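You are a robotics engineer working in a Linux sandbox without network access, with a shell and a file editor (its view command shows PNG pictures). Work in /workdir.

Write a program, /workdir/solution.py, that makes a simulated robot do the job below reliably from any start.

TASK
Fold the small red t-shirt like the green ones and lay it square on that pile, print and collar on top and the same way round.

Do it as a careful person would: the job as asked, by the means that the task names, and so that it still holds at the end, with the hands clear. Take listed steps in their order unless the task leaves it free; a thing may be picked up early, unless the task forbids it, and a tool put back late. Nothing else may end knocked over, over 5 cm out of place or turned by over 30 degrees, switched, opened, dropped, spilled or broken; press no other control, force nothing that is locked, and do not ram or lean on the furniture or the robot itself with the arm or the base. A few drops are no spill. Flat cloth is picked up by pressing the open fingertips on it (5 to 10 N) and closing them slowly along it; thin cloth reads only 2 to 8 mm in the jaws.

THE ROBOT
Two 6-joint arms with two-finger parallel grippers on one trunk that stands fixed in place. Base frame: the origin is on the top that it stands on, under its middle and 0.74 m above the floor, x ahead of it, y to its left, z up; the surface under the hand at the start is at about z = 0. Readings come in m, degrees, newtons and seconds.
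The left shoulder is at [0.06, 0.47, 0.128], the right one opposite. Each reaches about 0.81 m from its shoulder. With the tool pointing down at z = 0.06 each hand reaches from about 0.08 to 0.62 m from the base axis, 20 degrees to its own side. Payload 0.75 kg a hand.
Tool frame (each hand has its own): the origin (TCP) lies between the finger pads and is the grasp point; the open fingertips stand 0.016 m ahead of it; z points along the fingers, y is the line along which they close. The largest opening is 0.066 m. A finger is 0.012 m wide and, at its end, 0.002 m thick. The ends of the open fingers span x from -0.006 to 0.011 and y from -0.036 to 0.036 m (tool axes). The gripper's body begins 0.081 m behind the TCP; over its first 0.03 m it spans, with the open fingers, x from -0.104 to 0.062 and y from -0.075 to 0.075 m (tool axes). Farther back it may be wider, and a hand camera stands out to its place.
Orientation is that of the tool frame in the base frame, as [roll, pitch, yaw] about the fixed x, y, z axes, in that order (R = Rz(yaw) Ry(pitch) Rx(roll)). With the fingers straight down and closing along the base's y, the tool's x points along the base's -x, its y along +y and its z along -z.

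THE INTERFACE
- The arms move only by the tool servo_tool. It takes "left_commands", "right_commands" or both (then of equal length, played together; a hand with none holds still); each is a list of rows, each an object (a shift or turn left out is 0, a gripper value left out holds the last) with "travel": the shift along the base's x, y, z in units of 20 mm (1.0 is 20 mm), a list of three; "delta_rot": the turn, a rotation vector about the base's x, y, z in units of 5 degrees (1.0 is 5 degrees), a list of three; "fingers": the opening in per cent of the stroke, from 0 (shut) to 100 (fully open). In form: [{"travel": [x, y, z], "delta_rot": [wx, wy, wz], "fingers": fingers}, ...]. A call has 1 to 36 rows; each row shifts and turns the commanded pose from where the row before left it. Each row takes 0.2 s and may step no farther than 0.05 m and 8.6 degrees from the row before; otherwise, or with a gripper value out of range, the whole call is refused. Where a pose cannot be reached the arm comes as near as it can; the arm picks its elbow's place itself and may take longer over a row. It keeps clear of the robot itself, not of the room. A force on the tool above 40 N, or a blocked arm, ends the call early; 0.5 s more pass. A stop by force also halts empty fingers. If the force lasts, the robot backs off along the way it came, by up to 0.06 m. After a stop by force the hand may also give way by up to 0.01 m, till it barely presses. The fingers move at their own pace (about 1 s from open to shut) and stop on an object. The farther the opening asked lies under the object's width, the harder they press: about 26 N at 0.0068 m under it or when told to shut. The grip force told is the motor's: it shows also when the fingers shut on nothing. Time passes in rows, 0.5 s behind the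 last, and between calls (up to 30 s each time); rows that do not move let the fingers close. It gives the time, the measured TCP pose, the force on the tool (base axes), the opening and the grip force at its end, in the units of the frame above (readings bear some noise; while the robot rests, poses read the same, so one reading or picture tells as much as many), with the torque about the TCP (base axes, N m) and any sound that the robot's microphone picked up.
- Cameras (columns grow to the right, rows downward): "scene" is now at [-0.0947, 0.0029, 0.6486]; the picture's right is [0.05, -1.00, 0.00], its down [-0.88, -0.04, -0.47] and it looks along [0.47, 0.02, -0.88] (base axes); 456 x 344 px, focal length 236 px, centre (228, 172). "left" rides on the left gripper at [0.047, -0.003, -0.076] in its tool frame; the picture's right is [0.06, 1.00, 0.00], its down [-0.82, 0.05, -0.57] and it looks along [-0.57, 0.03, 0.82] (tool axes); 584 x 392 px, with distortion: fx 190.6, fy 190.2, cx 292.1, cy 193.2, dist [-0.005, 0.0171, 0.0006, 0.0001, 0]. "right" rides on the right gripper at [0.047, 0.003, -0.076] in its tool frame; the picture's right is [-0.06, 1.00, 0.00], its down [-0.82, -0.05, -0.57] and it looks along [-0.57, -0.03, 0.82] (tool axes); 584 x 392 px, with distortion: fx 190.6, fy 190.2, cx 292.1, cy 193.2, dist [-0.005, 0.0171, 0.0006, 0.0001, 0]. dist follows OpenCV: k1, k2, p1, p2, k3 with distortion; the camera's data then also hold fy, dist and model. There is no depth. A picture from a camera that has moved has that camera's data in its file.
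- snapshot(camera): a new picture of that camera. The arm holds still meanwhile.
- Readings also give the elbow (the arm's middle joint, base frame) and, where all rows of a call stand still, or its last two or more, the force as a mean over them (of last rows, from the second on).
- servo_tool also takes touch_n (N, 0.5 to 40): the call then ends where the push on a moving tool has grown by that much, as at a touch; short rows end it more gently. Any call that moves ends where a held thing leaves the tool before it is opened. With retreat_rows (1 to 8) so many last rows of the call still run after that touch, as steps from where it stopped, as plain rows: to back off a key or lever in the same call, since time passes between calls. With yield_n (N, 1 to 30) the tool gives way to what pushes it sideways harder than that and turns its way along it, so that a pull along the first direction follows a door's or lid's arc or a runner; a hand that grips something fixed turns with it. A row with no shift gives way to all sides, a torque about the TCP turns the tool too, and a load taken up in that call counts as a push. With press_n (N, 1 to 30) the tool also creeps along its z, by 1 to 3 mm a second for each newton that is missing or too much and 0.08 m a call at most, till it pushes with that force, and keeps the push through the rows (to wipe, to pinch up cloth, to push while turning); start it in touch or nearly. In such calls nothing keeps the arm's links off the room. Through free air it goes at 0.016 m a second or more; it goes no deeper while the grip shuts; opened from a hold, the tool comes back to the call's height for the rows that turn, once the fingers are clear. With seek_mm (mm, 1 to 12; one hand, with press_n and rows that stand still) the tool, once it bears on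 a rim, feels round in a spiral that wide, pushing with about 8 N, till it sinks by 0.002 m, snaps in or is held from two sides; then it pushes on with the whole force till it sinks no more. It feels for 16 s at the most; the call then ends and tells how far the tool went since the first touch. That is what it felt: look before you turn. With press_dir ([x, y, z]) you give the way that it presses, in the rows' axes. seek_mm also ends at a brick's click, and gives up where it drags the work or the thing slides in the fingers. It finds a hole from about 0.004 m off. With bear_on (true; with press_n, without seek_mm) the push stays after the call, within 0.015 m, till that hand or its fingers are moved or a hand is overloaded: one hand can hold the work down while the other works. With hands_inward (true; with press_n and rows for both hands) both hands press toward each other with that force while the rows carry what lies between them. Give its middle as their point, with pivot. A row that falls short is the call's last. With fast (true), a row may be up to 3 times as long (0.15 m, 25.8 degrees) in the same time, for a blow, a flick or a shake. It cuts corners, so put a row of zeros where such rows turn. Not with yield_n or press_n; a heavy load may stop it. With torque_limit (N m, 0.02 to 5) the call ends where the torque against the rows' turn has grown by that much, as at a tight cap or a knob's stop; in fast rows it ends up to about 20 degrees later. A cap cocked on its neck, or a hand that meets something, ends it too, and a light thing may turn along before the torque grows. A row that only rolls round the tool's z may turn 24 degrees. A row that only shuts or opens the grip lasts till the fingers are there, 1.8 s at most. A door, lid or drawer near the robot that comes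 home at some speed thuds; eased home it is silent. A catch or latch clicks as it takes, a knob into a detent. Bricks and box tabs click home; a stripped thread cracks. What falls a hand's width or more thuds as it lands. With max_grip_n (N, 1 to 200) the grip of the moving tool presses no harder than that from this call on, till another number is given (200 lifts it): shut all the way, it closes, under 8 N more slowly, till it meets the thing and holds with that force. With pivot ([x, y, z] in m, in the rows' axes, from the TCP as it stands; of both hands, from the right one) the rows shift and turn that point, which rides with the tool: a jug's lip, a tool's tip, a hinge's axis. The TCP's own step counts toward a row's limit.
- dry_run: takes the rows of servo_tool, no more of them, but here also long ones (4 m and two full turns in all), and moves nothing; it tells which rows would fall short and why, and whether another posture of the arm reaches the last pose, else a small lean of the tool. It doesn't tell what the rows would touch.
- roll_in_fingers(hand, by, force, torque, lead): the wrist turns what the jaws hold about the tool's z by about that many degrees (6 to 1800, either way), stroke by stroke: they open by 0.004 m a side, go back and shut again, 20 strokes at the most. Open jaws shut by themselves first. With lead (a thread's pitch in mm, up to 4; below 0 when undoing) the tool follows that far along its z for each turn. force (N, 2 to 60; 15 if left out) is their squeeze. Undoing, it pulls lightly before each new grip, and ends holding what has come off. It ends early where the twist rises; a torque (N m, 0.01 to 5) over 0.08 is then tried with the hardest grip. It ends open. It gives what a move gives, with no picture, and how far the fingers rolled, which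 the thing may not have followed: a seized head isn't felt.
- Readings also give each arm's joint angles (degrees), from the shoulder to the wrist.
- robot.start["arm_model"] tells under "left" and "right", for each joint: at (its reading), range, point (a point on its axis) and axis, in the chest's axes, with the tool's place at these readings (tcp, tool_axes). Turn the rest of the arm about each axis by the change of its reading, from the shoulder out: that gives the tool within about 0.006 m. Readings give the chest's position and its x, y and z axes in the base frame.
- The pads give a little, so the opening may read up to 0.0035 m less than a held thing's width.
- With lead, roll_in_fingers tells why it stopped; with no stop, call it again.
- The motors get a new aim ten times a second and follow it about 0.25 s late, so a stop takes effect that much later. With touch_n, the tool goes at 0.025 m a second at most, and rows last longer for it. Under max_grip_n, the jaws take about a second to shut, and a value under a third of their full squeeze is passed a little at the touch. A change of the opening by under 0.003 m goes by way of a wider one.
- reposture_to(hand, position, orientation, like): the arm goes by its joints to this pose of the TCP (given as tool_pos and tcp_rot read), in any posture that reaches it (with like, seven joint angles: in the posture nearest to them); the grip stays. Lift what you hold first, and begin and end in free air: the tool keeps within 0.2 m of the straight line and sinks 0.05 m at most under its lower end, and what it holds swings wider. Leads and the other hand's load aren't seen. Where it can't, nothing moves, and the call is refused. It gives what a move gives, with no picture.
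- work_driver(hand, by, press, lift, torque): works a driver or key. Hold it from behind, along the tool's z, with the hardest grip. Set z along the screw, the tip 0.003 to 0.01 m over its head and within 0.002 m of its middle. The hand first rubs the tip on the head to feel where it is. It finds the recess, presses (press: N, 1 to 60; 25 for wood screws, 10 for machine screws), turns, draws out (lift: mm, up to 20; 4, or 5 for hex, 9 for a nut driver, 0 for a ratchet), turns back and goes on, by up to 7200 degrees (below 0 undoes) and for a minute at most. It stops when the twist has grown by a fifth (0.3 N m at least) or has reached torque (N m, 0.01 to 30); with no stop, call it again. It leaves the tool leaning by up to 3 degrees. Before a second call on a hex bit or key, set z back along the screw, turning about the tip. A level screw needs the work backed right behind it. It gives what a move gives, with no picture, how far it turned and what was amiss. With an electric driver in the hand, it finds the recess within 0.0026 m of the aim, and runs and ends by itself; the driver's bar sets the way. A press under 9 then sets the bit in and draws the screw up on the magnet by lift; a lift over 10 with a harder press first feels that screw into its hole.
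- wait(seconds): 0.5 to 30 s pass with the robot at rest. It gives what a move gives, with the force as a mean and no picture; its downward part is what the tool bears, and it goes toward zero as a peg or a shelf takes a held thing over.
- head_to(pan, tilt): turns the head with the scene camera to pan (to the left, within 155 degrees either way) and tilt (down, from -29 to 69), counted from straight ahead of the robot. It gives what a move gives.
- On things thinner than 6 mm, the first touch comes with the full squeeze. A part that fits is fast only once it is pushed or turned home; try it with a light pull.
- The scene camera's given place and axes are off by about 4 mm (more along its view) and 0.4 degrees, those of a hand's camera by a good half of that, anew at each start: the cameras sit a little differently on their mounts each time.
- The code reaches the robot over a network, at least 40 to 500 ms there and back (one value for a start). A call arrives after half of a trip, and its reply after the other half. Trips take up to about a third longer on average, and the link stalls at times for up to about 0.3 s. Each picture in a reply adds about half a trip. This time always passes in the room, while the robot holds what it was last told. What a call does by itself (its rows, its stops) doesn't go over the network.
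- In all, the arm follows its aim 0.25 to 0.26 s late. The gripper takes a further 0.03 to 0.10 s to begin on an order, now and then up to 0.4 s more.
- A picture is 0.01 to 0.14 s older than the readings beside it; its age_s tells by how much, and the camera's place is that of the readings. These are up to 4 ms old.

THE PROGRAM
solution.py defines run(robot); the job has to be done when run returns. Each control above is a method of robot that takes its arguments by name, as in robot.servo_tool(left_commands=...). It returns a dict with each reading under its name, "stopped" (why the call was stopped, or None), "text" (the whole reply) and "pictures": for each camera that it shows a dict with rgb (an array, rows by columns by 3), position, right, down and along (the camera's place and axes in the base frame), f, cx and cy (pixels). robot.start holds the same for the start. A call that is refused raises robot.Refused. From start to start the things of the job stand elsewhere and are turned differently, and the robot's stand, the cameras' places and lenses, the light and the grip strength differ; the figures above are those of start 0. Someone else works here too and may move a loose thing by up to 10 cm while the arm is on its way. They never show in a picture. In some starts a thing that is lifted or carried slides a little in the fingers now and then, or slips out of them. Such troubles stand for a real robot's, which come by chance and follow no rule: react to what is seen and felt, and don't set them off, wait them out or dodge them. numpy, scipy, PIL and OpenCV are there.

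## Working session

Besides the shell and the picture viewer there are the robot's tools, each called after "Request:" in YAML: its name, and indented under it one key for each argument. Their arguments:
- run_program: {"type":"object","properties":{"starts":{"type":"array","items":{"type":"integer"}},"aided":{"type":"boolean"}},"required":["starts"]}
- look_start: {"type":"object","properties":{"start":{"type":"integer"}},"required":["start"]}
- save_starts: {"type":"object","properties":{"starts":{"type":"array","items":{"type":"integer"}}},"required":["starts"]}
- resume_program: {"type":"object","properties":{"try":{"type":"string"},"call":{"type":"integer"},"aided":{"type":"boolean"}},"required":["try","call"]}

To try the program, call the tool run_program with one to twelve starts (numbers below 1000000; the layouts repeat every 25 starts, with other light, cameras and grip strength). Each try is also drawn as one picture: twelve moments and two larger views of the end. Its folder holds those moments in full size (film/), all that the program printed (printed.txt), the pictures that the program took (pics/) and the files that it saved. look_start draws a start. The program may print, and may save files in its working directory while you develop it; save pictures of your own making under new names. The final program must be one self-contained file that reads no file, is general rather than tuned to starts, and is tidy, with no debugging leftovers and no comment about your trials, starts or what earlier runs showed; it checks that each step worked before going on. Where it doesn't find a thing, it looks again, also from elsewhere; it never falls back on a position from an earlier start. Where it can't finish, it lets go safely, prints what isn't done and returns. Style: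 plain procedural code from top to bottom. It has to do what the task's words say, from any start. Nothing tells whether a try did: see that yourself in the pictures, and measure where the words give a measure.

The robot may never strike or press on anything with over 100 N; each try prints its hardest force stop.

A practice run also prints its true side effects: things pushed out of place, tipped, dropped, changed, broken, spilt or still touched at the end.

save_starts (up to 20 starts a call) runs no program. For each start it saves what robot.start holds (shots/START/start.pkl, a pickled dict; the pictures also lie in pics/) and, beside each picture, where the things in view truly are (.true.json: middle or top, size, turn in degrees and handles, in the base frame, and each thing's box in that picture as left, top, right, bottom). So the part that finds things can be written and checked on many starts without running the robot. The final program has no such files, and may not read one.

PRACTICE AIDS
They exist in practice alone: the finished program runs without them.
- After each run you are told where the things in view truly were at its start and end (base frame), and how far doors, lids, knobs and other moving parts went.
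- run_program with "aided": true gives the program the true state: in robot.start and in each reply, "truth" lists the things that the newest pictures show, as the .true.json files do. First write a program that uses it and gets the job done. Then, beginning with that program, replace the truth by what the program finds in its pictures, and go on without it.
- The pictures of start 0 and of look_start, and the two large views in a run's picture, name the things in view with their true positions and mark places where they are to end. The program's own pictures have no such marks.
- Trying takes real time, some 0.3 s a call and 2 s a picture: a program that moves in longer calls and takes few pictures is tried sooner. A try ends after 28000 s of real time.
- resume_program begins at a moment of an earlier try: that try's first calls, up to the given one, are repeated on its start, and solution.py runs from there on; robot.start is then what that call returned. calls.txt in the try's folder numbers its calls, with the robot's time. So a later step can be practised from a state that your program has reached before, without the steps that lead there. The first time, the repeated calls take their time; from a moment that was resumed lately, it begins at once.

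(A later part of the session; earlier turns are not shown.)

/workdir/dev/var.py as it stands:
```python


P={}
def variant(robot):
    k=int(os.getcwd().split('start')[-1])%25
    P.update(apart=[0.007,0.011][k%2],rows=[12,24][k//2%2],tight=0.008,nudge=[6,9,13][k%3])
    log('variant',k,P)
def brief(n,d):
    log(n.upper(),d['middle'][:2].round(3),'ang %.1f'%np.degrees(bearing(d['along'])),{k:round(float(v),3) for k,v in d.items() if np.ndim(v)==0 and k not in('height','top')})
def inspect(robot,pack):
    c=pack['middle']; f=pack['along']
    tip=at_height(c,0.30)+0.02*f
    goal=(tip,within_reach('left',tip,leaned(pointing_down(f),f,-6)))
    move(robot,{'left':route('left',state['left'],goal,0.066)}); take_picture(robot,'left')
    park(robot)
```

```bash
cd /workdir && cat dev/main.py && cat build.sh && ls runs | tail -30
```

```text
"""Fold the red t-shirt like the green ones and lay it on their pile.

The spread shirt is turned sideways, its sides are folded in and its collar is folded over onto its hem. The
folded shirt is then slid up to the pile, drawn onto it by one corner and squared up.

Lengths are in metres, forces in newtons, leans of the tool in degrees and all other angles in radians.
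"""
import cv2
import numpy as np
from scipy.ndimage import map_coordinates
from scipy.optimize import least_squares
from scipy.spatial.transform import Rotation

SIDE = {"left": 1, "right": -1}
HAND = {1: "left", -1: "right"}
UP = np.array([0.0, 0.0, 1.0])

STROKE = 0.066                 # the fingers' largest opening
TIP = 0.016                    # the fingertips stand this far ahead of the TCP
WRIST = 0.216                  # from the fingertips back to the wrist's middle
ARM = 0.606                    # from the shoulder to the wrist, stretched out

PINCH_FORCE = 9                # push on the cloth while the fingers close
CLOTH = 0.0016                 # the least opening of fingers that have a hold of cloth
RETRY_LEANS = (0, 3, -2, 5, 1)  # added to the fingers' lean at each attempt of a pinch
PILE_TOP = 0.042               # height of the pile of two folded shirts
TOW_BEARING = np.radians(143.5)  # from a folded shirt's collar round to its corner at the left end of the fold
NEAT = 0.025                   # how far size and edges may differ from the pile's

WOOD = np.array([1.16, 1.0, 0.77])  # red, green and blue of the table in neutral light
CELL = 0.002                   # cell size of the top view of the table
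MAP = np.stack(np.broadcast_arrays(*np.ogrid[0:0.85:CELL, -0.6:0.95:CELL], 0.0), axis=-1)

state = {}                     # the last readings, the last look at the scene and each hand's commanded pose


# ---------------------------------------------------------------- geometry

def unit(vector):
    return vector / max(np.linalg.norm(vector), 1e-9)


def at_height(point, z):
    return np.array([point[0], point[1], z])


def heading(angle):
    return np.array([np.cos(angle), np.sin(angle), 0.0])


def bearing(vector):
    return np.arctan2(vector[1], vector[0])


def angle_between(first, second):
    return np.arctan2(np.cross(first, second)[2], first @ second)


def yawed(angle):
    return Rotation.from_rotvec(angle * UP)


def steps(count):
    return np.linspace(0, 1, count + 1)[1:]


def shifted(points, pivot, shift):
    """Points after a slide over the table; `shift` is x, y and a turn about the pivot."""
    return pivot + at_height(shift, 0) + yawed(shift[2]).apply(points - pivot)


def pointing_down(facing):
    """Fingers down, closing across `facing`, with the hand's camera looking along it."""
    return Rotation.from_matrix(np.column_stack([-facing, np.cross(UP, facing), -UP]))


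def leaned(turn, toward, degrees):
    """Swing the fingertips toward a level direction."""
    return Rotation.from_rotvec(np.cross(toward, UP) * np.radians(degrees)) * turn


def outward_of(hand, point):
    return unit(at_height(point - state["shoulder"][hand], 0))


def reachable(hand, tip, turn):
    """Whether the arm takes this pose with both its elbow and its wrist well short of straight."""
    fingers = turn.apply(UP)
    arm = tip - WRIST * fingers - state["shoulder"][hand]
    stretch = np.linalg.norm(arm)
    if not 0.17 < stretch < ARM - 0.02:
        return False
    forearm_slope = np.arccos(stretch / ARM) - np.arcsin(arm[2] / stretch)
    return fingers @ (np.sin(forearm_slope) * unit(at_height(arm, 0)) + np.cos(forearm_slope) * UP) < -0.2


def within_reach(hand, tip, turn, toward=None):
    """Lean the tool, along its arm's direction unless told another, as little as the arm needs."""
    if toward is None:
        toward = outward_of(hand, tip)
    for degrees in sorted(range(-60, 61), key=abs):
        if reachable(hand, tip, leaned(turn, toward, degrees)):
            return leaned(turn, toward, degrees)
    raise RuntimeError("the shirt is out of reach")


def wrist_roll(hand, tip, turn):
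    """The tool's turn about the vertical, counted from the arm's own direction, and its lean."""
    lean = Rotation.align_vectors([turn.apply(UP)], [-UP])[0]
    return angle_between(outward_of(hand, tip), (lean.inv() * turn).apply([-1, 0, 0])), lean.as_rotvec()


def route(hand, start, goal, width):
    """Waypoints along a straight line that turn the wrist the way round that it can go."""
    roll_a, lean_a = wrist_roll(hand, *start[:2])
    roll_b, lean_b = wrist_roll(hand, *goal[:2])
    path = []
    for t in steps(8):
        tip = start[0] + t * (goal[0] - start[0])
        facing = yawed(roll_a + t * (roll_b - roll_a)).apply(outward_of(hand, tip))
        turn = Rotation.from_rotvec(lean_a + t * (lean_b - lean_a)) * pointing_down(facing)
        path.append((tip, within_reach(hand, tip, turn), width))
    return path


# ---------------------------------------------------------------- moving

def measured(hand):
    """Fingertip position and tool orientation, as the motors read them."""
    turn = Rotation.from_euler("xyz", state["reading"][hand + "_tcp_rot"], degrees=True)
    return np.array(state["reading"][hand + "_tool_pos"]) + TIP * turn.apply(UP), turn


def opening(hand):
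    return state["reading"][hand + "_width"]


def move(robot, paths, step=0.045, rest=0, **options):
    """Take the hands together through their lists of (fingertip, orientation, opening). Tells if they arrived."""
    rows = {hand: [] for hand in paths}
    for goals in zip(*paths.values()):
        shifts, spins = {}, {}
        for hand, (tip, turn, _) in zip(paths, goals):
            last_tip, last_turn = state[hand]
            shifts[hand] = tip - last_tip - TIP * (turn.apply(UP) - last_turn.apply(UP))
            spins[hand] = (turn * last_turn.inv()).as_rotvec(degrees=True)
            state[hand] = (tip, turn)
        count = 1 + int(max(max(np.linalg.norm(shifts[hand]) / step, np.linalg.norm(spins[hand]) / 8.4)
                            for hand in paths))
        for hand, (_, _, width) in zip(paths, goals):
            row = {"travel": (shifts[hand] / count / 0.02).tolist(), "delta_rot": (spins[hand] / count / 5).tolist()}
            if width is not None:
                row["fingers"] = float(np.clip(100 * width / STROKE, 0, 100))
            rows[hand] += [row] * count
    for hand in paths:
        rows[hand] += [{}] * rest
    for first in range(0, max(map(len, rows.values())), 36):
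        commands = {hand + "_commands": rows[hand][first:first + 36] for hand in paths}
        state["reading"] = robot.servo_tool(**commands, **options)
        if state["reading"]["stopped"]:
            break
    if state["reading"]["stopped"] or any(np.linalg.norm(measured(hand)[0] - state[hand][0]) > 0.04 for hand in paths):
        state.update({hand: measured(hand) for hand in paths})
        return False
    return True


def park(robot):
    """Raise the hands and take them to the sides, out of the scene camera's way, with the elbows up."""
    paths = {}
    for hand, side in SIDE.items():
        tip, turn = state[hand]
        above = at_height(tip, max(tip[2], 0.13))
        aside = np.array([0.38, side * 0.42, 0.30])
        paths[hand] = [(above, within_reach(hand, above, turn), None)]
        paths[hand] += route(hand, paths[hand][0], (aside, pointing_down(heading(0))), None)
    move(robot, paths)
    for hand in SIDE:
        tip, turn, _ = paths[hand][-1]
        try:
            state["reading"] = robot.reposture_to(hand=hand, position=(tip - TIP * turn.apply(UP)).tolist(),
                                                  orientation=turn.as_euler("xyz", degrees=True).tolist(),
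                                                  like=[10, 0, 0, 80, 0, 105, 10])
            state[hand] = measured(hand) if state["reading"]["stopped"] else (tip, turn)
        except robot.Refused:
            print("The", hand, "arm keeps its posture.")


def travel(robot, goals, widths):
    """Take the hands through free air to poses over the cloth."""
    paths = {}
    for hand, (tip, turn) in goals.items():
        paths[hand] = route(hand, state[hand], (at_height(tip, max(tip[2], 0.13)), turn), widths[hand])
        paths[hand].append((tip, within_reach(hand, tip, turn), None))
    return move(robot, paths)


def bear_down(robot, hands, force):
    """Command the hands lower till each presses with about this force. The farther out, the softer the arm."""
    for _ in range(12):
        paths = {}
        for hand in hands:
            tip, turn = state[hand]
            missing = force - state["reading"][hand + "_contact_force"][2]
            softness = np.sum((tip - state["shoulder"][hand])[:2] ** 2) / 330
            if missing > 0.25 * force:
                paths[hand] = [(tip - np.clip(missing * softness, 0.001, 0.005) * UP, turn, None)]
        if not paths:
            return
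        move(robot, paths)


def press(robot, goals, force):
    """Set the fingertips down on the cloth and press."""
    paths = {}
    for hand, (tip, turn) in goals.items():
        lowest = np.abs(turn.as_matrix()[2, :2]) @ (0.008, opening(hand) / 2 + 0.002)
        paths[hand] = [(tip + (lowest + gap) * UP, turn, None) for gap in (0.02, 0.001)]
    move(robot, paths, step=0.015)
    bear_down(robot, goals, force)


def let_go(robot, hands, width=0.03):
    """Open about the lower finger, then draw the fingers out along themselves."""
    paths = {}
    for hand in hands:
        tip, turn = state[hand]
        raised = tip + abs(turn.apply([0, 1, 0])[2]) * width / 2 * UP
        paths[hand] = [(tip + t * (raised - tip), turn, t * width) for t in (0.4, 0.8, 1, 1)]
        for back in (0.015, 0.035, 0.06):
            point = raised - back * turn.apply(UP)
            paths[hand].append((point, within_reach(hand, point, turn), None))
    move(robot, paths)


def set_down(robot, hand):
    """Lower the hand till it touches what lies under it, and let go."""
    tip, turn = state[hand]
    if tip[2] > 0.03:
        move(robot, {hand: [(at_height(tip, 0.02), turn, None)]}, step=0.005, touch_n=6)
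    let_go(robot, [hand])


# ---------------------------------------------------------------- seeing

def take_picture(robot, camera):
    """A new picture, with its colour cast taken out by the wood of the table."""
    picture = robot.snapshot(camera=camera)["pictures"][camera]
    rgb = picture["rgb"].astype(np.float32)
    smooth = cv2.blur(rgb, (5, 5))
    r, g, b = cv2.split(smooth)
    wood = smooth[(r > 1.25 * b) & (r < 1.5 * g) & (g > 60)]
    if len(wood) > 2000:
        rgb *= WOOD / np.median(wood / wood[:, 1:2], axis=0)
    return dict(picture, rgb=rgb)


def redness(picture):
    """Above zero where the picture shows red cloth."""
    r, g, b = cv2.split(cv2.GaussianBlur(picture["rgb"], (0, 0), 0.6))
    return (r - 2 * g + np.minimum(b, g)) / (r + 15) - 0.2


def greenness(picture):
    """Above zero where the picture shows green cloth."""
    r, g, b = cv2.split(cv2.GaussianBlur(picture["rgb"], (0, 0), 0.6))
    return (g - np.maximum(r, 1.08 * b)) / (g + 15) - 0.01


def woodiness(picture):
    """Above zero where the picture shows the bare table."""
    r, g, b = cv2.split(cv2.GaussianBlur(picture["rgb"], (0, 0), 0.8))
    warm = (r > 1.15 * b) & (r > g) & (redness(picture) < 0)
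    bright = g > 0.5 * np.percentile(np.append(g[warm], 100), 80)
    return (warm & bright & (np.abs(b / (r + 1) * WOOD[0] / WOOD[2] - 1) < 0.27)).astype(np.float32) - 0.5


def cleaned(mask, size):
    return cv2.morphologyEx(mask.astype(np.uint8), cv2.MORPH_OPEN, np.ones((size, size)))


def widened(mask, size):
    return cv2.dilate(mask, np.ones((size, size)))


def pixels_of(picture, points):
    """Where points of the base frame show in a picture of the scene camera."""
    offset = points - picture["position"]
    depth = np.maximum(offset @ picture["along"], 1e-3)
    return np.stack([picture["cx"] + picture["f"] * (offset @ picture["right"]) / depth,
                     picture["cy"] + picture["f"] * (offset @ picture["down"]) / depth], axis=-1)


def rays_of(picture, pixels):
    lens = np.array([[picture["f"], 0, picture["cx"]], [0, picture.get("fy", picture["f"]), picture["cy"]], [0, 0, 1]])
    flat = cv2.undistortPoints(np.array(pixels, float).reshape(-1, 1, 2), lens,
                               np.array(picture.get("dist", np.zeros(5)), float))[:, 0]
    return flat[:, :1] * picture["right"] + flat[:, 1:] * picture["down"] + picture["along"]


def on_plane(eye, rays, height):
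    return eye + rays * (height - eye[2]) / np.minimum(rays[:, 2:], -0.1)


def from_above(picture, score, height):
    """Where a score of the scene picture is positive, drawn on the level plane at that height."""
    pixels = pixels_of(picture, MAP + height * UP).astype(np.float32)
    return (cv2.remap(score, pixels, None, cv2.INTER_LINEAR, borderValue=-1) > 0).astype(np.uint8)


def largest_blot(mask):
    contours = cv2.findContours(cleaned(mask, 3), cv2.RETR_EXTERNAL, cv2.CHAIN_APPROX_NONE)[0]
    return max(contours, key=cv2.contourArea, default=None)


def patch_of(mask, height):
    """The largest blot of a top view: its middle, its outline and a map of distances to that outline."""
    contour = largest_blot(mask)
    if contour is None or cv2.contourArea(contour) * CELL ** 2 < 0.012:
        return None
    mask = cv2.drawContours(np.zeros_like(mask), [contour], 0, 1, -1)
    outside = cv2.distanceTransform(1 - mask, cv2.DIST_L2, 5)
    inside = cv2.distanceTransform(mask, cv2.DIST_L2, 5)
    distance = cv2.GaussianBlur(np.where(mask, 0.5 - inside, outside - 0.5) * CELL, (0, 0), 1.2)
    return {"middle": MAP[mask > 0].mean(axis=0), "outline": MAP[contour[:, 0, 1], contour[:, 0, 0]],
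            "distance": distance, "height": height}


def distance_to(patch, points):
    """Distance from a patch's outline: below zero inside it."""
    cells = (points - MAP[0, 0])[:, :2].T / CELL
    return map_coordinates(patch["distance"], cells, order=1, mode="nearest", output=float)


def edge_along(patch, start, direction):
    """Where a line from a point inside a patch leaves it."""
    line = start + np.outer(np.arange(0, 0.5, 0.001), direction)
    inside = np.flatnonzero(distance_to(patch, line) < 0)
    if len(inside) == 0:
        raise RuntimeError("the shirt does not lie as expected")
    return at_height(line[inside[-1]], patch["height"])


def footprint(picture, score, bottom, top):
    """The plan of a thick, convex thing: what its silhouettes at its bottom and at its top have in common."""
    common = np.ones(MAP.shape[:2], np.uint8)
    for height in (bottom, top):
        contour = largest_blot(from_above(picture, score, height))
        if contour is None:
            return None
        common &= cv2.fillConvexPoly(np.zeros_like(common), cv2.convexHull(contour), 1)
    return patch_of(common, (bottom + top) / 2)


def rectangle(patch, roughly):
< truncated lines 357-692 >
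...(1, 1.5 * t) * drift
            point -= np.sin(t * np.pi / 2) ** 2 * change
            point[2] += np.hypot(arc["end_height"] * min(1, 2 * t), arc["rise"] * radius * np.sin(t * np.pi))
            paths[hand].append((point, within_reach(hand, point, carried(turn, grips[hand], out, arc, t)), None))
    if not move(robot, paths):
        log("HELD False", [round(opening(hand) * 1000, 1) for hand in paths])  # DEV
        done = min(np.argmin([np.linalg.norm(goal[0] - state[hand][0]) for goal in path])
                   for hand, path in paths.items())
        move(robot, {hand: path[done:] if done > 8 else path[done::-1] for hand, path in paths.items()})
    if arc["drift"]: take_picture(robot, "scene")  # DEV
    let_go(robot, grips)


# ---------------------------------------------------------------- folding

def sideways_shift(shirt):
    """The slide that lays the spread shirt across the table where there is room, and the side its collar goes to."""
    room = room_around(state["scene"])
    choices = []
    for side in (1, -1):
        for offset in np.arange(0.0, 0.125, 0.01):
            shift = at_height(np.array([0.34, side * offset, 0]) - shirt["middle"],
                              angle_between(shirt["along"], heading(side * 1.62)))
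            gap = min(distance_to(room, shifted(shirt["outline"], shirt["middle"], part)).min()
                      for part in (0.4 * shift, 0.7 * shift, shift, shift - [0.075, 0, 0]))
            cost = -10 * min(gap, 0.03) + 0.3 * np.linalg.norm(shift[:2]) + 0.05 * abs(shift[2]) + abs(offset - 0.05)
            choices.append((cost, shift, side))
    return min(choices, key=lambda choice: choice[0])[1:]


def lay_sideways(robot):
    """Turn the spread shirt so that one hand has its collar end and the other its hem."""
    for _ in range(7):
        shirt = spread_shirt(find_shirt(robot, 0.002))
        shift, side = sideways_shift(shirt)
        log("sideways", side, shift.round(3))  # DEV
        if np.all(np.abs(shift) < (0.025, 0.04, 0.14)):
            brief("flat", shirt)  # DEV
            return shirt
        up, out = shirt["length"] * shirt["along"], side * 0.245 * shirt["span"] * shirt["across"]
        spots = {HAND[side]: shirt["hem"] + 0.79 * up + out, HAND[-side]: shirt["hem"] + 0.1 * up - out}
        slide(robot, spots, shirt["middle"], shift)
    raise RuntimeError("the shirt does not slide into place")


def fold_side(robot, shirt, side, width, place):
    """Fold one side in to leave a strip of the given width, with one hand at the cuff and the other at the hem."""
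    arc = {"rise": 0.7, "end_height": 0.016, "trail": 38, "tip_in": 0, "swivel": 1, "drift": {}, "landing": {}}
    collar_side = 1 if shirt["along"][1] > 0 else -1
    retries = list(RETRY_LEANS)
    for _ in range(9):
        hem, along, out = shirt["hem"], shirt["along"], side * shirt["across"]
        middle = hem + shirt["length"] / 2 * along
        sleeve = shirt["outline"][(shirt["outline"] - middle) @ along > 0] - hem
        cuff = np.mean(sleeve[sleeve @ out > (sleeve @ out).max() - 0.006] @ along)
        edges = {HAND[collar_side]: edge_along(shirt, hem + (cuff - 0.005) * along, out),
                 HAND[-collar_side]: edge_along(shirt, hem + 0.025 * along, out)}
        log("SIDE", [int(1000 * (edge - hem) @ out) for edge in edges.values()], middle.round(3), round(np.degrees(bearing(along)), 1))  # DEV
        other_side = np.mean([(hem - edge_along(shirt, middle + end * along, -out)) @ out for end in (-0.15, 0, 0.15)])
        crease = width - other_side if other_side < 0.7 * width else width / 2 + 0.007
        grips = {hand: grip_at(edge, out, outward_of(hand, edge + 0.15 * out))
                 for hand, edge in edges.items() if (edge - hem) @ out > crease + 0.028}
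        if not grips:
            return shirt
        if np.linalg.norm((place - middle) * [1, 0.5, 0]) > 0.03:
            spots = {HAND[end * collar_side]: middle + (0.36 * end * shirt["length"] - 0.015) * along
                     for end in (1, -1)}
            slide(robot, spots, middle, place - middle)
        elif retries:
            errors = pinch(robot, shirt, grips, 0.012, np.add((7, 2.5), retries.pop(0)))
            if errors:
                fold_over(robot, shirt, grips, errors, middle + crease * out, out, arc)
        shirt = follow_shirt(robot, shirt, out)
    raise RuntimeError("a side of the shirt does not stay folded in")


def shoulder_grips(strip):
    """Where the hands take the shoulders of the strip, whose collar points at the robot."""
    left = -strip["across"]
    grips = {}
    for hand, side in SIDE.items():
        reach = strip["outline"] @ (0.5 * strip["along"] + 0.87 * side * left)
        corner = strip["outline"][reach > reach.max() - 0.003].mean(axis=0)
        out = yawed(-side * 0.38).apply(strip["along"])
        grips[hand] = grip_at(edge_along(strip, corner - 0.012 * side * left - 0.05 * out, out), out, side * left)
    return grips


def fold_end(robot, along, length):
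    """Turn the strip's collar toward the robot and fold it over onto the hem. Gives the way that it then points."""
    arc = {"rise": 0.57, "end_height": 0.026, "trail": 20, "tip_in": 10, "swivel": 1.6,
           "drift": {"left": -0.001, "right": 0.017}, "landing": None}
    retries = list(RETRY_LEANS)
    for _ in range(12):
        strip = rectangle(find_shirt(robot, 0.005), along)
        brief("strip", strip)  # DEV
        middle, along = strip["middle"], strip["along"]
        if strip["length"] < 1.3 * length:
            return -along
        shift = at_height(np.array([0.365, 0, 0]) - middle, angle_between(along, heading(np.pi)))
        crease = middle + (strip["length"] / 2 - length - 0.034) * along
        if np.any(np.abs(shift) > (0.025, 0.035, 0.14)):
            collar_side = 1 if along[1] > 0 else -1
            spots = {HAND[end * collar_side]: middle + end * (strip["length"] / 2 - 0.04) * along for end in (1, -1)}
            along = slide(robot, spots, middle, shift).apply(along)
            log("along", round(np.degrees(bearing(along))))  # DEV
        elif arc["landing"] is None:
            arc["landing"] = landing_errors(robot, strip, shoulder_grips(strip), crease, along, arc)
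        elif retries:
            grips = shoulder_grips(strip)
            splay = max(0, 280 * (0.14 - (grips["right"][0] - grips["left"][0]) @ strip["across"]))
            errors = pinch(robot, strip, grips, 0.012, np.add((8, 3), retries.pop(0)), splay)
            if errors:
                fold_over(robot, strip, grips, errors, crease, along, arc)
    raise RuntimeError("the shirt does not stay folded in half")


# ---------------------------------------------------------------- stacking

def leading_corner(pack):
    """The folded shirt's corner at the left end of its fold, and the direction from its middle to there."""
    out = unit(pack["width"] * pack["across"] - pack["length"] * pack["along"])
    return edge_along(pack, pack["middle"], out), out


def shift_onto(pack, pile):
    """The slide that would lay the folded shirt square on the pile."""
    return at_height(pile["middle"] - pack["middle"], angle_between(pack["along"], pile["along"]))


def edge_error(pack, pile):
    """About how far the folded shirt's edges lie from the pile's through its being shifted and turned."""
    shift = shift_onto(pack, pile)
    return max(abs(shift @ pile["along"]), abs(shift @ pile["across"])) + 0.08 * abs(shift[2])


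def tow(robot, pack, pile):
    """Pinch a corner of the folded shirt and draw it along its diagonal onto the pile, steering by sight."""
    corner, out = leading_corner(pack)
    grip = grip_at(corner, out, outward_of("left", corner + 0.15 * out))
    errors = pinch(robot, pack, {"left": grip}, 0.011, (15, 7), locate=corner_error, hover=0.04)
    if errors is None:
        return
    error = errors["left"] + pack["base"] * UP
    held = at_height(measured("left")[0] + error, 0)
    end = shifted(held, pack["middle"], shift_onto(pack, pile))
    ahead = yawed(TOW_BEARING).apply(pile["along"])
    aside = np.cross(UP, ahead)
    run_up = np.clip(np.linalg.norm(end - held), 0.01, 0.27)
    entry = end - run_up * ahead
    upright = yawed(angle_between(out, ahead)) * pointing_down(grip[2])

    def draw(points):
        path = []
        for point in points:
            to_go = min(1, np.linalg.norm(end - point) / 0.27)
            tip = at_height(point, PILE_TOP + 0.013 + min(0.05, 0.12 * to_go)) - error
            path.append((tip, within_reach("left", tip, leaned(upright, -ahead, 10 * (1 - to_go))), None))
        return move(robot, {"left": path}, step=0.025)

    going = not follow_pile(take_picture(robot, "scene"), pile) and draw([(held + entry) / 2, entry])
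    steer = 0
    for to_go in (0.21, 0.165, 0.12, 0.075):
        if going and run_up > to_go + 0.02:
            going = draw([end - to_go * ahead + steer * aside])
            seen = red_patch(take_picture(robot, "scene"), PILE_TOP + 0.016 - 0.18 * to_go)
            if seen:
                log("mid", round((seen["middle"] - pile["middle"]) @ aside, 3), round(steer, 3))  # DEV
                steer = np.clip(steer - 2 * (seen["middle"] - pile["middle"]) @ aside, -0.035, 0.035)
    if going and run_up > 0.06:
        going = draw([end - 0.035 * ahead + 0.2 * steer * aside])
    for part in (0.7, 1):
        seen = going and folded_shirt(take_picture(robot, "scene"), pile["along"], PILE_TOP)
        if seen:
            here, gap = at_height(state["left"][0] + error, 0), shift_onto(seen, pile)
            log("gap", round(gap @ ahead, 3), round(gap @ aside, 3), round(np.degrees(gap[2]), 1))  # DEV
            steer = np.clip(0.6 * gap @ aside + 0.1 * gap[2], -0.012, 0.012)
            end = here + np.clip(gap @ ahead, 0, 0.07) * ahead + steer * aside
            going = draw([here + part * (end - here)])
    if going:
        let_go(robot, ["left"], 0.035)
    else:
        log("tow stopped")  # DEV
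        set_down(robot, "left")


def staging(pile):
    """Where the folded shirt waits on the table, off the pile's far right corner, and which way it points."""
    for swing in np.arange(0, -1, -0.02):
        middle = pile["middle"] + yawed(swing).apply(0.265 * pile["along"] - 0.22 * pile["across"])
        if middle[0] < 0.6:
            break
    return {"middle": middle, "along": yawed(swing).apply(pile["along"])}


def stack(robot, along):
    """Bring the folded shirt onto the pile and square it up. Gives the two as they were last seen."""
    pile = find_pile(robot)
    nudges = 2
    for _ in range(12):
        pack = find_folded(robot, along, PILE_TOP)
        follow_pile(state["scene"], pile)
        shift = shift_onto(pack, pile)
        if np.linalg.norm(shift[:2]) <= 0.24: brief("end", pack); log("off", shift.round(3), round(edge_error(pack, pile), 3)); inspect(robot, pack)  # DEV
        if np.linalg.norm(shift[:2]) > 0.24:
            pack, pile = find_folded(robot, along, 0), find_pile(robot)
            brief("pack", pack); brief("pile", pile)  # DEV
            shift = shift_onto(pack, staging(pile))
            if np.linalg.norm(shift[:2]) > 0.025 or abs(shift[2]) > 0.15:
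                turn = slide(robot, {"left": pack["middle"] + 0.006 * UP}, pack["middle"], shift, STROKE, 8)
                along = turn.apply(pack["along"])
                log("along", round(np.degrees(bearing(along))))  # DEV
            else:
                tow(robot, pack, pile)
                along = unit(pack["along"] + pile["along"])
        elif shift @ leading_corner(pack)[1] > 0.03:
            tow(robot, pack, pile)
        elif edge_error(pack, pile) > 0.9 * NEAT and nudges:
            nudges -= 1
            with_slack = at_height(shift[:2] + 0.01 * unit(shift[:2]), 1.5 * shift[2])
            slide(robot, {"left": at_height(pack["middle"], pack["height"])}, pack["middle"], with_slack, STROKE, 13)
        else:
            return pack, pile
    raise RuntimeError("the folded shirt does not come onto the pile")


def flaws_of(pack, pile):
    """What the last picture shows to be amiss with the shirt on the pile."""
    printed = print_on(state["scene"], redness(state["scene"]), pack, PILE_TOP + 0.025)
    log("print", printed is not None and ((printed - pack["middle"]) @ pile["along"]).round(3))  # DEV
    checks = {"its edges are off the pile's": edge_error(pack, pile) > NEAT,
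              "its length differs from the pile's": abs(pack["length"] - pile["length"]) > NEAT,
              "its print does not show at the fold": printed is None or (printed - pack["middle"]) @ pile["along"] > 0}
    return [flaw for flaw, found in checks.items() if found]


# ---------------------------------------------------------------- the job

def give_up(robot):
    """Put down what the hands hold and take them clear."""
    state.update({hand: measured(hand) for hand in SIDE})
    try:
        for hand in SIDE:
            if state["reading"][hand + "_finger_force"] > 1:
                set_down(robot, hand)
        park(robot)
    except (RuntimeError, robot.Refused):
        rows = [{"fingers": 60}] + [{"travel": [0, 0, 1]}] * 5
        robot.servo_tool(left_commands=rows, right_commands=rows)


def run(robot):
    state["reading"] = robot.start
    state["shoulder"] = {hand: np.add(robot.start["chest position"], robot.start["arm_model"][hand]["point"][1])
                         for hand in SIDE}
    state.update({hand: measured(hand) for hand in SIDE})
    variant(robot)  # DEV
    to_do = ["folding the sides in", "folding the shirt in half", "laying it on the pile"]
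    try:
        park(robot)
        pile = find_pile(robot)
        brief("pile", pile)  # DEV

        shirt = lay_sideways(robot)
        near = -1 if shirt["across"][0] > 0 else 1
        aside = (shirt["hem"] + shirt["length"] / 2 * shirt["along"])[1]
        shirt = fold_side(robot, shirt, near, pile["width"], np.array([0.34, aside, 0]))
        shirt = fold_side(robot, shirt, -near, pile["width"], np.array([0.27, aside, 0]))
        to_do.pop(0)

        along = fold_end(robot, shirt["along"], pile["length"])
        to_do.pop(0)

        flaws = flaws_of(*stack(robot, along))
        print("The shirt lies folded on the pile" + "".join(", but " + flaw for flaw in flaws) + ".")
    except Exception as trouble:
        import traceback; log(traceback.format_exc())  # DEV
        print("Not done: {} ({}).".format(", ".join(to_do), trouble))
        give_up(robot)
cat dev/main.py dev/var.py dev/dbg.py > solution.py; python3 -m py_compile solution.py && echo built; date
025_start183
025_start184
025_start185
025_start186
026_start175
026_start176
026_start177
026_start178
026_start179
026_start180
026_start181
026_start182
026_start183
026_start184
026_start185
026_start186
027_start176
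027_start178
027_start179
027_start180
027_start184
027_start185
027_start200
027_start202
027_start206
027_start207
027_start208
027_start211
028_start176
029_start200
```

```bash
cd /workdir && sed -n 355,700p dev/main.py
```

```text
def rectangle(patch, roughly):
    """A patch with the middle, axes and size of a folded shirt whose collar lies roughly in the given direction."""
    rim = patch["outline"] - patch["middle"]
    angles = bearing(roughly) + np.radians(np.arange(-45, 45))
    angle = min(angles, key=lambda a: np.ptp(rim @ heading(a)) * np.ptp(rim @ heading(a + np.pi / 2)))
    for _ in range(2):
        u, v = rim @ heading(angle), rim @ heading(angle + np.pi / 2)
        sides = [(np.abs(u) < 0.33 * np.ptp(u)) & (sign * v > 0) for sign in (1, -1)]
        angle += np.mean([np.polyfit(u[side], v[side], 1)[0] for side in sides])
    along, across = heading(angle), heading(angle + np.pi / 2)
    left, right = (np.mean(rim[side] @ across) for side in sides)
    low, high = np.percentile(rim @ along, [4, 99.5])
    return dict(patch, middle=patch["middle"] + (low + high) / 2 * along + (left + right) / 2 * across,
                along=along, across=across, length=high - low + CELL, width=left - right + CELL)


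def print_on(picture, score, patch, height):
    """The middle of the print on a folded shirt, or None if no print shows."""
    printed = from_above(picture, -score, height) & (patch["distance"] < -0.008)
    return MAP[printed > 0].mean(axis=0) if printed.sum() >= 50 else None


def green_pile(picture):
    """The pile's rectangle; its collar is at the end away from the print."""
    score = greenness(picture)
    patch = footprint(picture, score, 0.2 * PILE_TOP, 0.85 * PILE_TOP)
    printed = patch and print_on(picture, score, patch, PILE_TOP)
    if printed is None:
        return None
    silhouette = from_above(picture, score, patch["height"]) & (patch["distance"] < 0.04)
    return dict(rectangle(patch, patch["middle"] - printed), silhouette=silhouette)


def follow_pile(picture, pile):
    """Bring the pile's place up to date, though most of it may be hidden. Tells if it has been moved."""
    green = from_above(picture, greenness(picture), pile["height"])
    nearby = np.linalg.norm(MAP - pile["middle"], axis=-1) < 0.26
    log("pile strays", np.sum(nearby & (cleaned(green, 7) > widened(pile["silhouette"], 9))))  # DEV
    if np.sum(nearby & (cleaned(green, 7) > widened(pile["silhouette"], 9))) < 300:
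        return False
    evidence = green - from_above(picture, woodiness(picture), pile["height"]).astype(np.float32)
    fit = cv2.matchTemplate(np.pad(evidence, 60), pile["silhouette"].astype(np.float32), cv2.TM_CCORR)
    cells = np.subtract(np.unravel_index(fit.argmax(), fit.shape), 60)
    pile["middle"] = pile["middle"] + at_height(CELL * cells, 0)
    pile["silhouette"] = np.roll(pile["silhouette"], cells, (0, 1))
    return True


def red_patch(picture, height):
    return patch_of(from_above(picture, redness(picture), height), height)


def folded_shirt(picture, roughly, base):
    """The rectangle of the folded red shirt, taken to lie on a surface of the given height."""
    patch = footprint(picture, redness(picture), base + 0.004, base + 0.016)
    return patch and dict(rectangle(patch, roughly), base=base)


def spread_shirt(patch):
    """A patch with the axes, hem and length of the spread shirt, found from its mirror symmetry."""
    middle = patch["middle"]
    rim = patch["outline"] - middle

    def asymmetry(angle):
        across = np.cross(UP, heading(angle))
        return np.abs(distance_to(patch, middle + rim - 2 * np.outer(rim @ across, across))).mean()

    along = heading(min(np.radians(np.arange(-90, 90, 0.5)), key=asymmetry))
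    across = np.cross(UP, along)
    if rim[np.argmax(np.abs(rim @ across))] @ along < 0:
        along, across = -along, -across
    u, v = rim @ along, rim @ across
    hem = np.median(u[(u < 0) & (np.abs(v) < 0.5 * v.max())]) - CELL / 2
    return dict(patch, hem=middle + hem * along, along=along, across=across, length=u.max() - hem, span=np.ptp(v))


def search(robot, what, finder):
    """Look for a thing with the hands out of the way, turning the head till all of it shows."""
    if any(state[hand][0][2] < 0.27 for hand in SIDE):
        park(robot)
    for pan, tilt in ((12, 55), (-15, 55), (38, 50), (5, 40), (12, 68)):
        if np.abs(np.subtract(state["reading"]["head pan, tilt"], (pan, tilt))).max() > 2:
            state["reading"] = robot.head_to(pan=pan, tilt=tilt)
        state["scene"] = picture = take_picture(robot, "scene")
        found = finder(picture)
        if found is not None:
            pixels = pixels_of(picture, found["outline"] + found["height"] * UP)
            if (pixels > 6).all() and (pixels < np.array(picture["rgb"].shape[1::-1]) - 7).all():
                return found
    raise RuntimeError(what + " is not in view")


def find_shirt(robot, height):
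    return search(robot, "the red shirt", lambda picture: red_patch(picture, height))


def find_folded(robot, roughly, base):
    return search(robot, "the red shirt", lambda picture: folded_shirt(picture, roughly, base))


def find_pile(robot):
    return search(robot, "the green pile", green_pile)


def shirt_has_moved(robot):
    """Whether red shows where there was none at the last search."""
    before, now = (cleaned(redness(picture) > 0, 3) for picture in (state["scene"], take_picture(robot, "scene")))
    log("shirt strays", round(np.sum(now > widened(before, 5)) / before.sum(), 3))  # DEV
    return np.sum(now > widened(before, 5)) > 0.03 * before.sum()


def room_around(picture):
    """A map of distances to whatever is neither bare table nor the red shirt."""
    r, g, b = cv2.split(cv2.GaussianBlur(picture["rgb"], (0, 0), 0.8))
    free = from_above(picture, np.minimum(r - 1.15 * b, r - g), 0)
    free = cv2.morphologyEx(free, cv2.MORPH_CLOSE, np.ones((9, 9)))
    return {"distance": CELL * cv2.distanceTransform(free, cv2.DIST_L2, 5)}


def rim_rays(picture, shadow):
    """Sight lines to where red cloth borders on the bare table, or on a shadow less than so many pixels wide."""
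    score = redness(picture)
    red = cleaned(score > 0, 3)
    other = cleaned((woodiness(picture) < 0) & (red == 0), shadow)
    other[[0, -1]] = other[:, [0, -1]] = 1
    rim = (red & widened(1 - red, 3)) > widened(other, 7)
    slope = np.stack(np.gradient(score), axis=-1)[rim]
    refined = np.argwhere(rim) - np.clip(slope * (score[rim] / ((slope ** 2).sum(axis=1) + 1e-6))[:, None], -1, 1)
    return rays_of(picture, refined[::1 + len(refined) // 400, ::-1]) if len(refined) >= 30 else None


def outline_error(robot, hand, patch, spot):
    """How far the hand truly is from its reading: match the shirt's outline in its camera to the scene's."""
    picture = take_picture(robot, hand)
    rays = rim_rays(picture, 9)
    if rays is None:
        return None
    tip = measured(hand)[0]

    def rim(error):
        spin = Rotation.from_rotvec(error[3:])
        eye = tip + error[:3] + spin.apply(picture["position"] - tip)
        points = on_plane(eye, spin.apply(rays), patch["height"])
        return points, 0.002 + 0.05 * ((points - eye) @ picture["along"]) ** 2

    def misfit(error):
        points, blur = rim(error)
        terms = distance_to(patch, points) / blur
        return np.concatenate([terms / (1 + terms ** 2) ** 0.3, error[:3] / 0.004, error[3:] / 0.02])

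    error = least_squares(misfit, np.zeros(6), x_scale=[0.005] * 3 + [0.03] * 3, max_nfev=30).x
    points, blur = rim(error)
    misses = np.abs(distance_to(patch, points))
    log("hand_error", hand, np.round(error[:3] * 1000, 1), np.round(np.degrees(error[3:]), 1), np.mean(misses < 2 * blur).round(2))  # DEV
    if np.mean(misses < 2 * blur) < 0.55 or np.linalg.norm(error[:3]) > 0.045:
        return None
    near = points[(np.linalg.norm(points - spot, axis=1) < 0.05) & (misses < 0.015)]
    local = least_squares(lambda shift: np.append(distance_to(patch, near + at_height(shift, 0)), shift), [0.0, 0.0],
                          x_scale=0.005, max_nfev=10).x
    return at_height(error[:2] + local, error[2]), Rotation.from_rotvec(error[3:])


def corner_error(robot, hand, patch, spot):
    """How far the hand truly is from its reading, judged by where its camera sees a corner of the folded shirt."""
    picture = take_picture(robot, hand)
    red = cleaned(redness(picture) > 0, 5)
    if not red.any():
        return None
    seen = on_plane(picture["position"], rays_of(picture, np.argwhere(red)[:, ::-1]), patch["height"])
    out = unit(at_height(spot - patch["middle"], 0))
    corners = []
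    for points in (patch["outline"], seen):
        points = points[np.linalg.norm((points - spot)[:, :2], axis=1) < 0.08]
        if len(points) < 10:
            return None
        reach = points @ out
        flanks = points[reach > reach.max() - 0.016] @ np.cross(UP, out)
        corners.append(reach.max() * out + (flanks.min() + flanks.max()) / 2 * np.cross(UP, out))
    log("corner_error", np.round((corners[0] - corners[1]) * 1000, 1))  # DEV
    if np.linalg.norm(corners[0] - corners[1]) > 0.045:
        return None
    return corners[0] - corners[1], Rotation.identity()


def track(picture, patch, pivot, out, guess):
    """How the part of the shirt that stays on the table, inside the pivot, has slid since `patch` was seen."""
    rays = rim_rays(picture, 2)
    if rays is None:
        return guess
    seen = on_plane(picture["position"], rays, patch["height"])
    seen = seen[(seen - shifted(pivot, pivot, guess)) @ yawed(guess[2]).apply(out) < -0.02]

    def misfit(shift, scale):
        terms = distance_to(patch, pivot + yawed(-shift[2]).apply(seen - pivot - at_height(shift, 0))) / scale
        return np.concatenate([terms / (1 + terms ** 2) ** 0.4, (shift - guess) / [0.02, 0.02, 0.05]])

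    shift = guess
    for scale in (0.02, 0.006, 0.002):
        shift = least_squares(misfit, shift, args=(scale,), x_scale=[0.01, 0.01, 0.05], max_nfev=20).x
    log("track", np.round(guess, 3), np.round(shift, 3), len(seen), np.mean(np.abs(misfit(shift, 0.002)) < 1).round(2))  # DEV
    return shift


def follow_shirt(robot, shirt, out):
    """Look again, and bring the shirt's axes up to date from the side that lies opposite `out`."""
    patch = find_shirt(robot, 0.003)
    guess = sum(((patch["outline"] @ axis).min() - (shirt["outline"] @ axis).min()) * axis
                for axis in (out, shirt["along"]))
    pivot = shirt["hem"] + shirt["length"] / 2 * shirt["along"] + 0.07 * out
    shift = track(state["scene"], shirt, pivot, out, guess)
    return {**shirt, **patch, "hem": shifted(shirt["hem"], pivot, shift),
            "along": yawed(shift[2]).apply(shirt["along"]), "across": yawed(shift[2]).apply(shirt["across"])}


# ---------------------------------------------------------------- handling the cloth

def slide(robot, spots, pivot, shift, width=0.008, force=6):
    """Slide and turn the shirt with fingertips pressed on it at the given spots. Gives the turn that was made."""
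    count = 2 + int((np.linalg.norm(shift[:2]) + 0.22 * abs(shift[2])) / 0.025)
    between = np.mean(list(spots.values()), axis=0)
    paths = {}
    for hand, spot in spots.items():
        facing = bearing(outward_of(hand, pivot + at_height(shift, 0) / 2)) - shift[2] / 2
        paths[hand] = []
        for t in np.linspace(0, 1, count + 1):
            point = shifted(spot + 0.025 * min(1, 3 * t) * (spot - between), pivot, t * shift)
            turn = pointing_down(heading(facing + t * shift[2]))
            paths[hand].append((point, within_reach(hand, point + 0.02 * outward_of(hand, point), turn)))
    above = {hand: (path[0][0] + 0.035 * UP, path[0][1]) for hand, path in paths.items()}
    if not travel(robot, above, dict.fromkeys(spots, width)) or shirt_has_moved(robot):
        return yawed(0)
    press(robot, {hand: path[0] for hand, path in paths.items()}, force)
    for hand, path in paths.items():
        paths[hand] = [(at_height(point, state[hand][0][2]), turn, None) for point, turn in path[1:]]
    move(robot, paths, press_n=force - 1, press_dir=[0, 0, -1])
    log("SLID")  # DEV
    move(robot, {hand: [(state[hand][0] + 0.06 * UP, state[hand][1], None)] for hand in spots}, step=0.025)
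    return yawed(np.mean([(state[hand][1] * above[hand][1].inv()).as_rotvec()[2] for hand in spots]))


def grip_at(edge, out, toward):
    """A place on the shirt's edge, the way out of the cloth there, and the way along it that the hand faces."""
    return edge, out, np.cross(UP, out) * np.sign(np.cross(UP, out) @ toward)


def close_on_cloth(robot, grips, widths, leans):
    """Shut the pressed fingers slowly, easing their lean so that the inner one stays down on the cloth."""
    turns = {hand: state[hand][1] for hand in grips}
    closed = 0
    for _ in range(3):
        paths = {hand: [] for hand in grips}
        for hand, (_, out, _) in grips.items():
            sink = widths[hand] / 2 * np.radians(leans[0] - 2)
            for t in steps(8)[int(8 * closed):]:
                tip = state[hand][0] - sink * ((1 - closed) ** 2 - (1 - t) ** 2) * UP
                turn = leaned(turns[hand], out, (leans[0] - leans[1]) * min(1, 1.6 * t))
                paths[hand].append((tip, turn, (1 - t) * widths[hand]))
        if move(robot, paths, rest=2):
            return
        closed = np.clip(min(1 - opening(hand) / widths[hand] for hand in grips), 0, 0.9)
        bear_down(robot, grips, PINCH_FORCE)


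def pinch(robot, patch, grips, depth, leans, splay=0, locate=outline_error, hover=0.07):
    """Pinch up the shirt's edge at each hand's place, with one finger `depth` inside it and the other outside.

    `leans` is the fingers' lean toward the cloth before and after they close; `splay` leans two wrists apart.
    Gives how far each hand truly is from its reading, or None if a hand got no hold.
    """
    goals, above, widths, errors = {}, {}, {}, {}
    for hand, (edge, out, facing) in grips.items():
        rim = [(edge_along(patch, edge - 0.06 * out + aside * facing, out) - edge) @ out
               for aside in (-0.007, 0, 0.006)]
        widths[hand] = min(0.06, 2 * (np.ptp(rim) + depth + 0.007))
        tip = edge + (max(rim) + 0.007 - widths[hand] / 2) * out
        turn = within_reach(hand, tip, leaned(leaned(pointing_down(facing), -facing, splay), -out, leans[0]), facing)
        goals[hand] = (tip, turn)
        above[hand] = (tip - hover * turn.apply(UP) + 0.002 * splay * facing, turn)
    if not travel(robot, above, widths) or shirt_has_moved(robot):
        return None
    for hand, (tip, turn) in goals.items():
        found = locate(robot, hand, patch, grips[hand][0])
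        if found is None:
            return None
        errors[hand], twist = at_height(found[0], 0), found[1]
        goals[hand] = (tip - errors[hand], within_reach(hand, tip - errors[hand], twist.inv() * turn, grips[hand][2]))
    press(robot, goals, PINCH_FORCE)
    close_on_cloth(robot, grips, widths, leans)
    log("PINCH", [round(opening(hand) * 1000, 1) for hand in grips], "of", [int(widths[hand] * 1000) for hand in grips], round(splay, 1))  # DEV
    if all(opening(hand) >= CLOTH for hand in grips):
        return {hand: at_height(errors[hand], 0.001 - measured(hand)[0][2]) for hand in grips}
    move(robot, {hand: [(state[hand][0] + rise * UP, state[hand][1], part * widths[hand])
                        for rise, part in ((0.004, 0.3), (0.008, 0.7), (0.02, 1), (0.05, 1))] for hand in grips})
    return None


def carried(turn, grip, out, arc, t):
    """The tool's orientation when it has gone this part of a fold's arc."""
    facing = grip_at(grip[0], out, grip[2])[2]
    swivel = arc["swivel"] * angle_between(grip[1], out)
    tip_in = arc["tip_in"] + max(0, np.degrees(np.arcsin((yawed(swivel) * turn).apply(UP) @ facing)) - 4)
    return leaned(leaned(yawed(t * swivel) * turn, facing, -t * tip_in), out, t * arc["trail"])


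def landing_errors(robot, patch, grips, crease, out, arc):
    """How far each hand truly is from its reading where a long fold will end, seen beforehand with empty hands."""
    spots, goals = {}, {}
    for hand, grip in grips.items():
        spots[hand] = grip[0] - 2 * (grip[0] - crease) @ out * out + 0.06 * grip_at(grip[0], out, grip[2])[2]
        turn = carried(pointing_down(grip[2]), grip, out, arc, 1)
        goals[hand] = (spots[hand] + 0.065 * UP, within_reach(hand, spots[hand] + arc["end_height"] * UP, turn))
    travel(robot, goals, dict.fromkeys(grips, 0.05))
    if shirt_has_moved(robot):
        return None
    found = {hand: outline_error(robot, hand, patch, spots[hand]) for hand in grips}
    return {hand: found[hand][0] for hand in grips if found[hand]}


def fold_over(robot, patch, grips, errors, crease, out, arc):
    """Carry the pinched edge in an arc over the crease, set it down and let go.

    If a hand loses its hold on the way, the edge is laid down on the side of the crease that is nearer.
    """
    shift = track(take_picture(robot, "scene"), patch, crease, out, 0.005 * out)
    crease, out = shifted(crease, crease, shift), yawed(shift[2]).apply(out)
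    paths = {}
    for hand, error in errors.items():
        tip, turn = measured(hand)[0] + error, state[hand][1]
        radius = (tip - crease) @ out
        log("radius", round(radius, 3))  # DEV
        foot = at_height(tip - radius * out, 0) - error
        drift = arc["drift"].get(hand, 0) * np.cross(UP, out)
        change = arc["landing"].get(hand, error) - error
        log("change", hand, (1000 * change).round(1), (1000 * error).round(1))  # DEV
        paths[hand] = []
        for t in steps(14):
            point = foot + radius * np.cos(t * np.pi) * out + min(1, 1.5 * t) * drift
            point -= np.sin(t * np.pi / 2) ** 2 * change
            point[2] += np.hypot(arc["end_height"] * min(1, 2 * t), arc["rise"] * radius * np.sin(t * np.pi))
            paths[hand].append((point, within_reach(hand, point, carried(turn, grips[hand], out, arc, t)), None))
    if not move(robot, paths):
        log("HELD False", [round(opening(hand) * 1000, 1) for hand in paths])  # DEV
        done = min(np.argmin([np.linalg.norm(goal[0] - state[hand][0]) for goal in path])
                   for hand, path in paths.items())
        move(robot, {hand: path[done:] if done > 8 else path[done::-1] for hand, path in paths.items()})
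    if arc["drift"]: take_picture(robot, "scene")  # DEV
```

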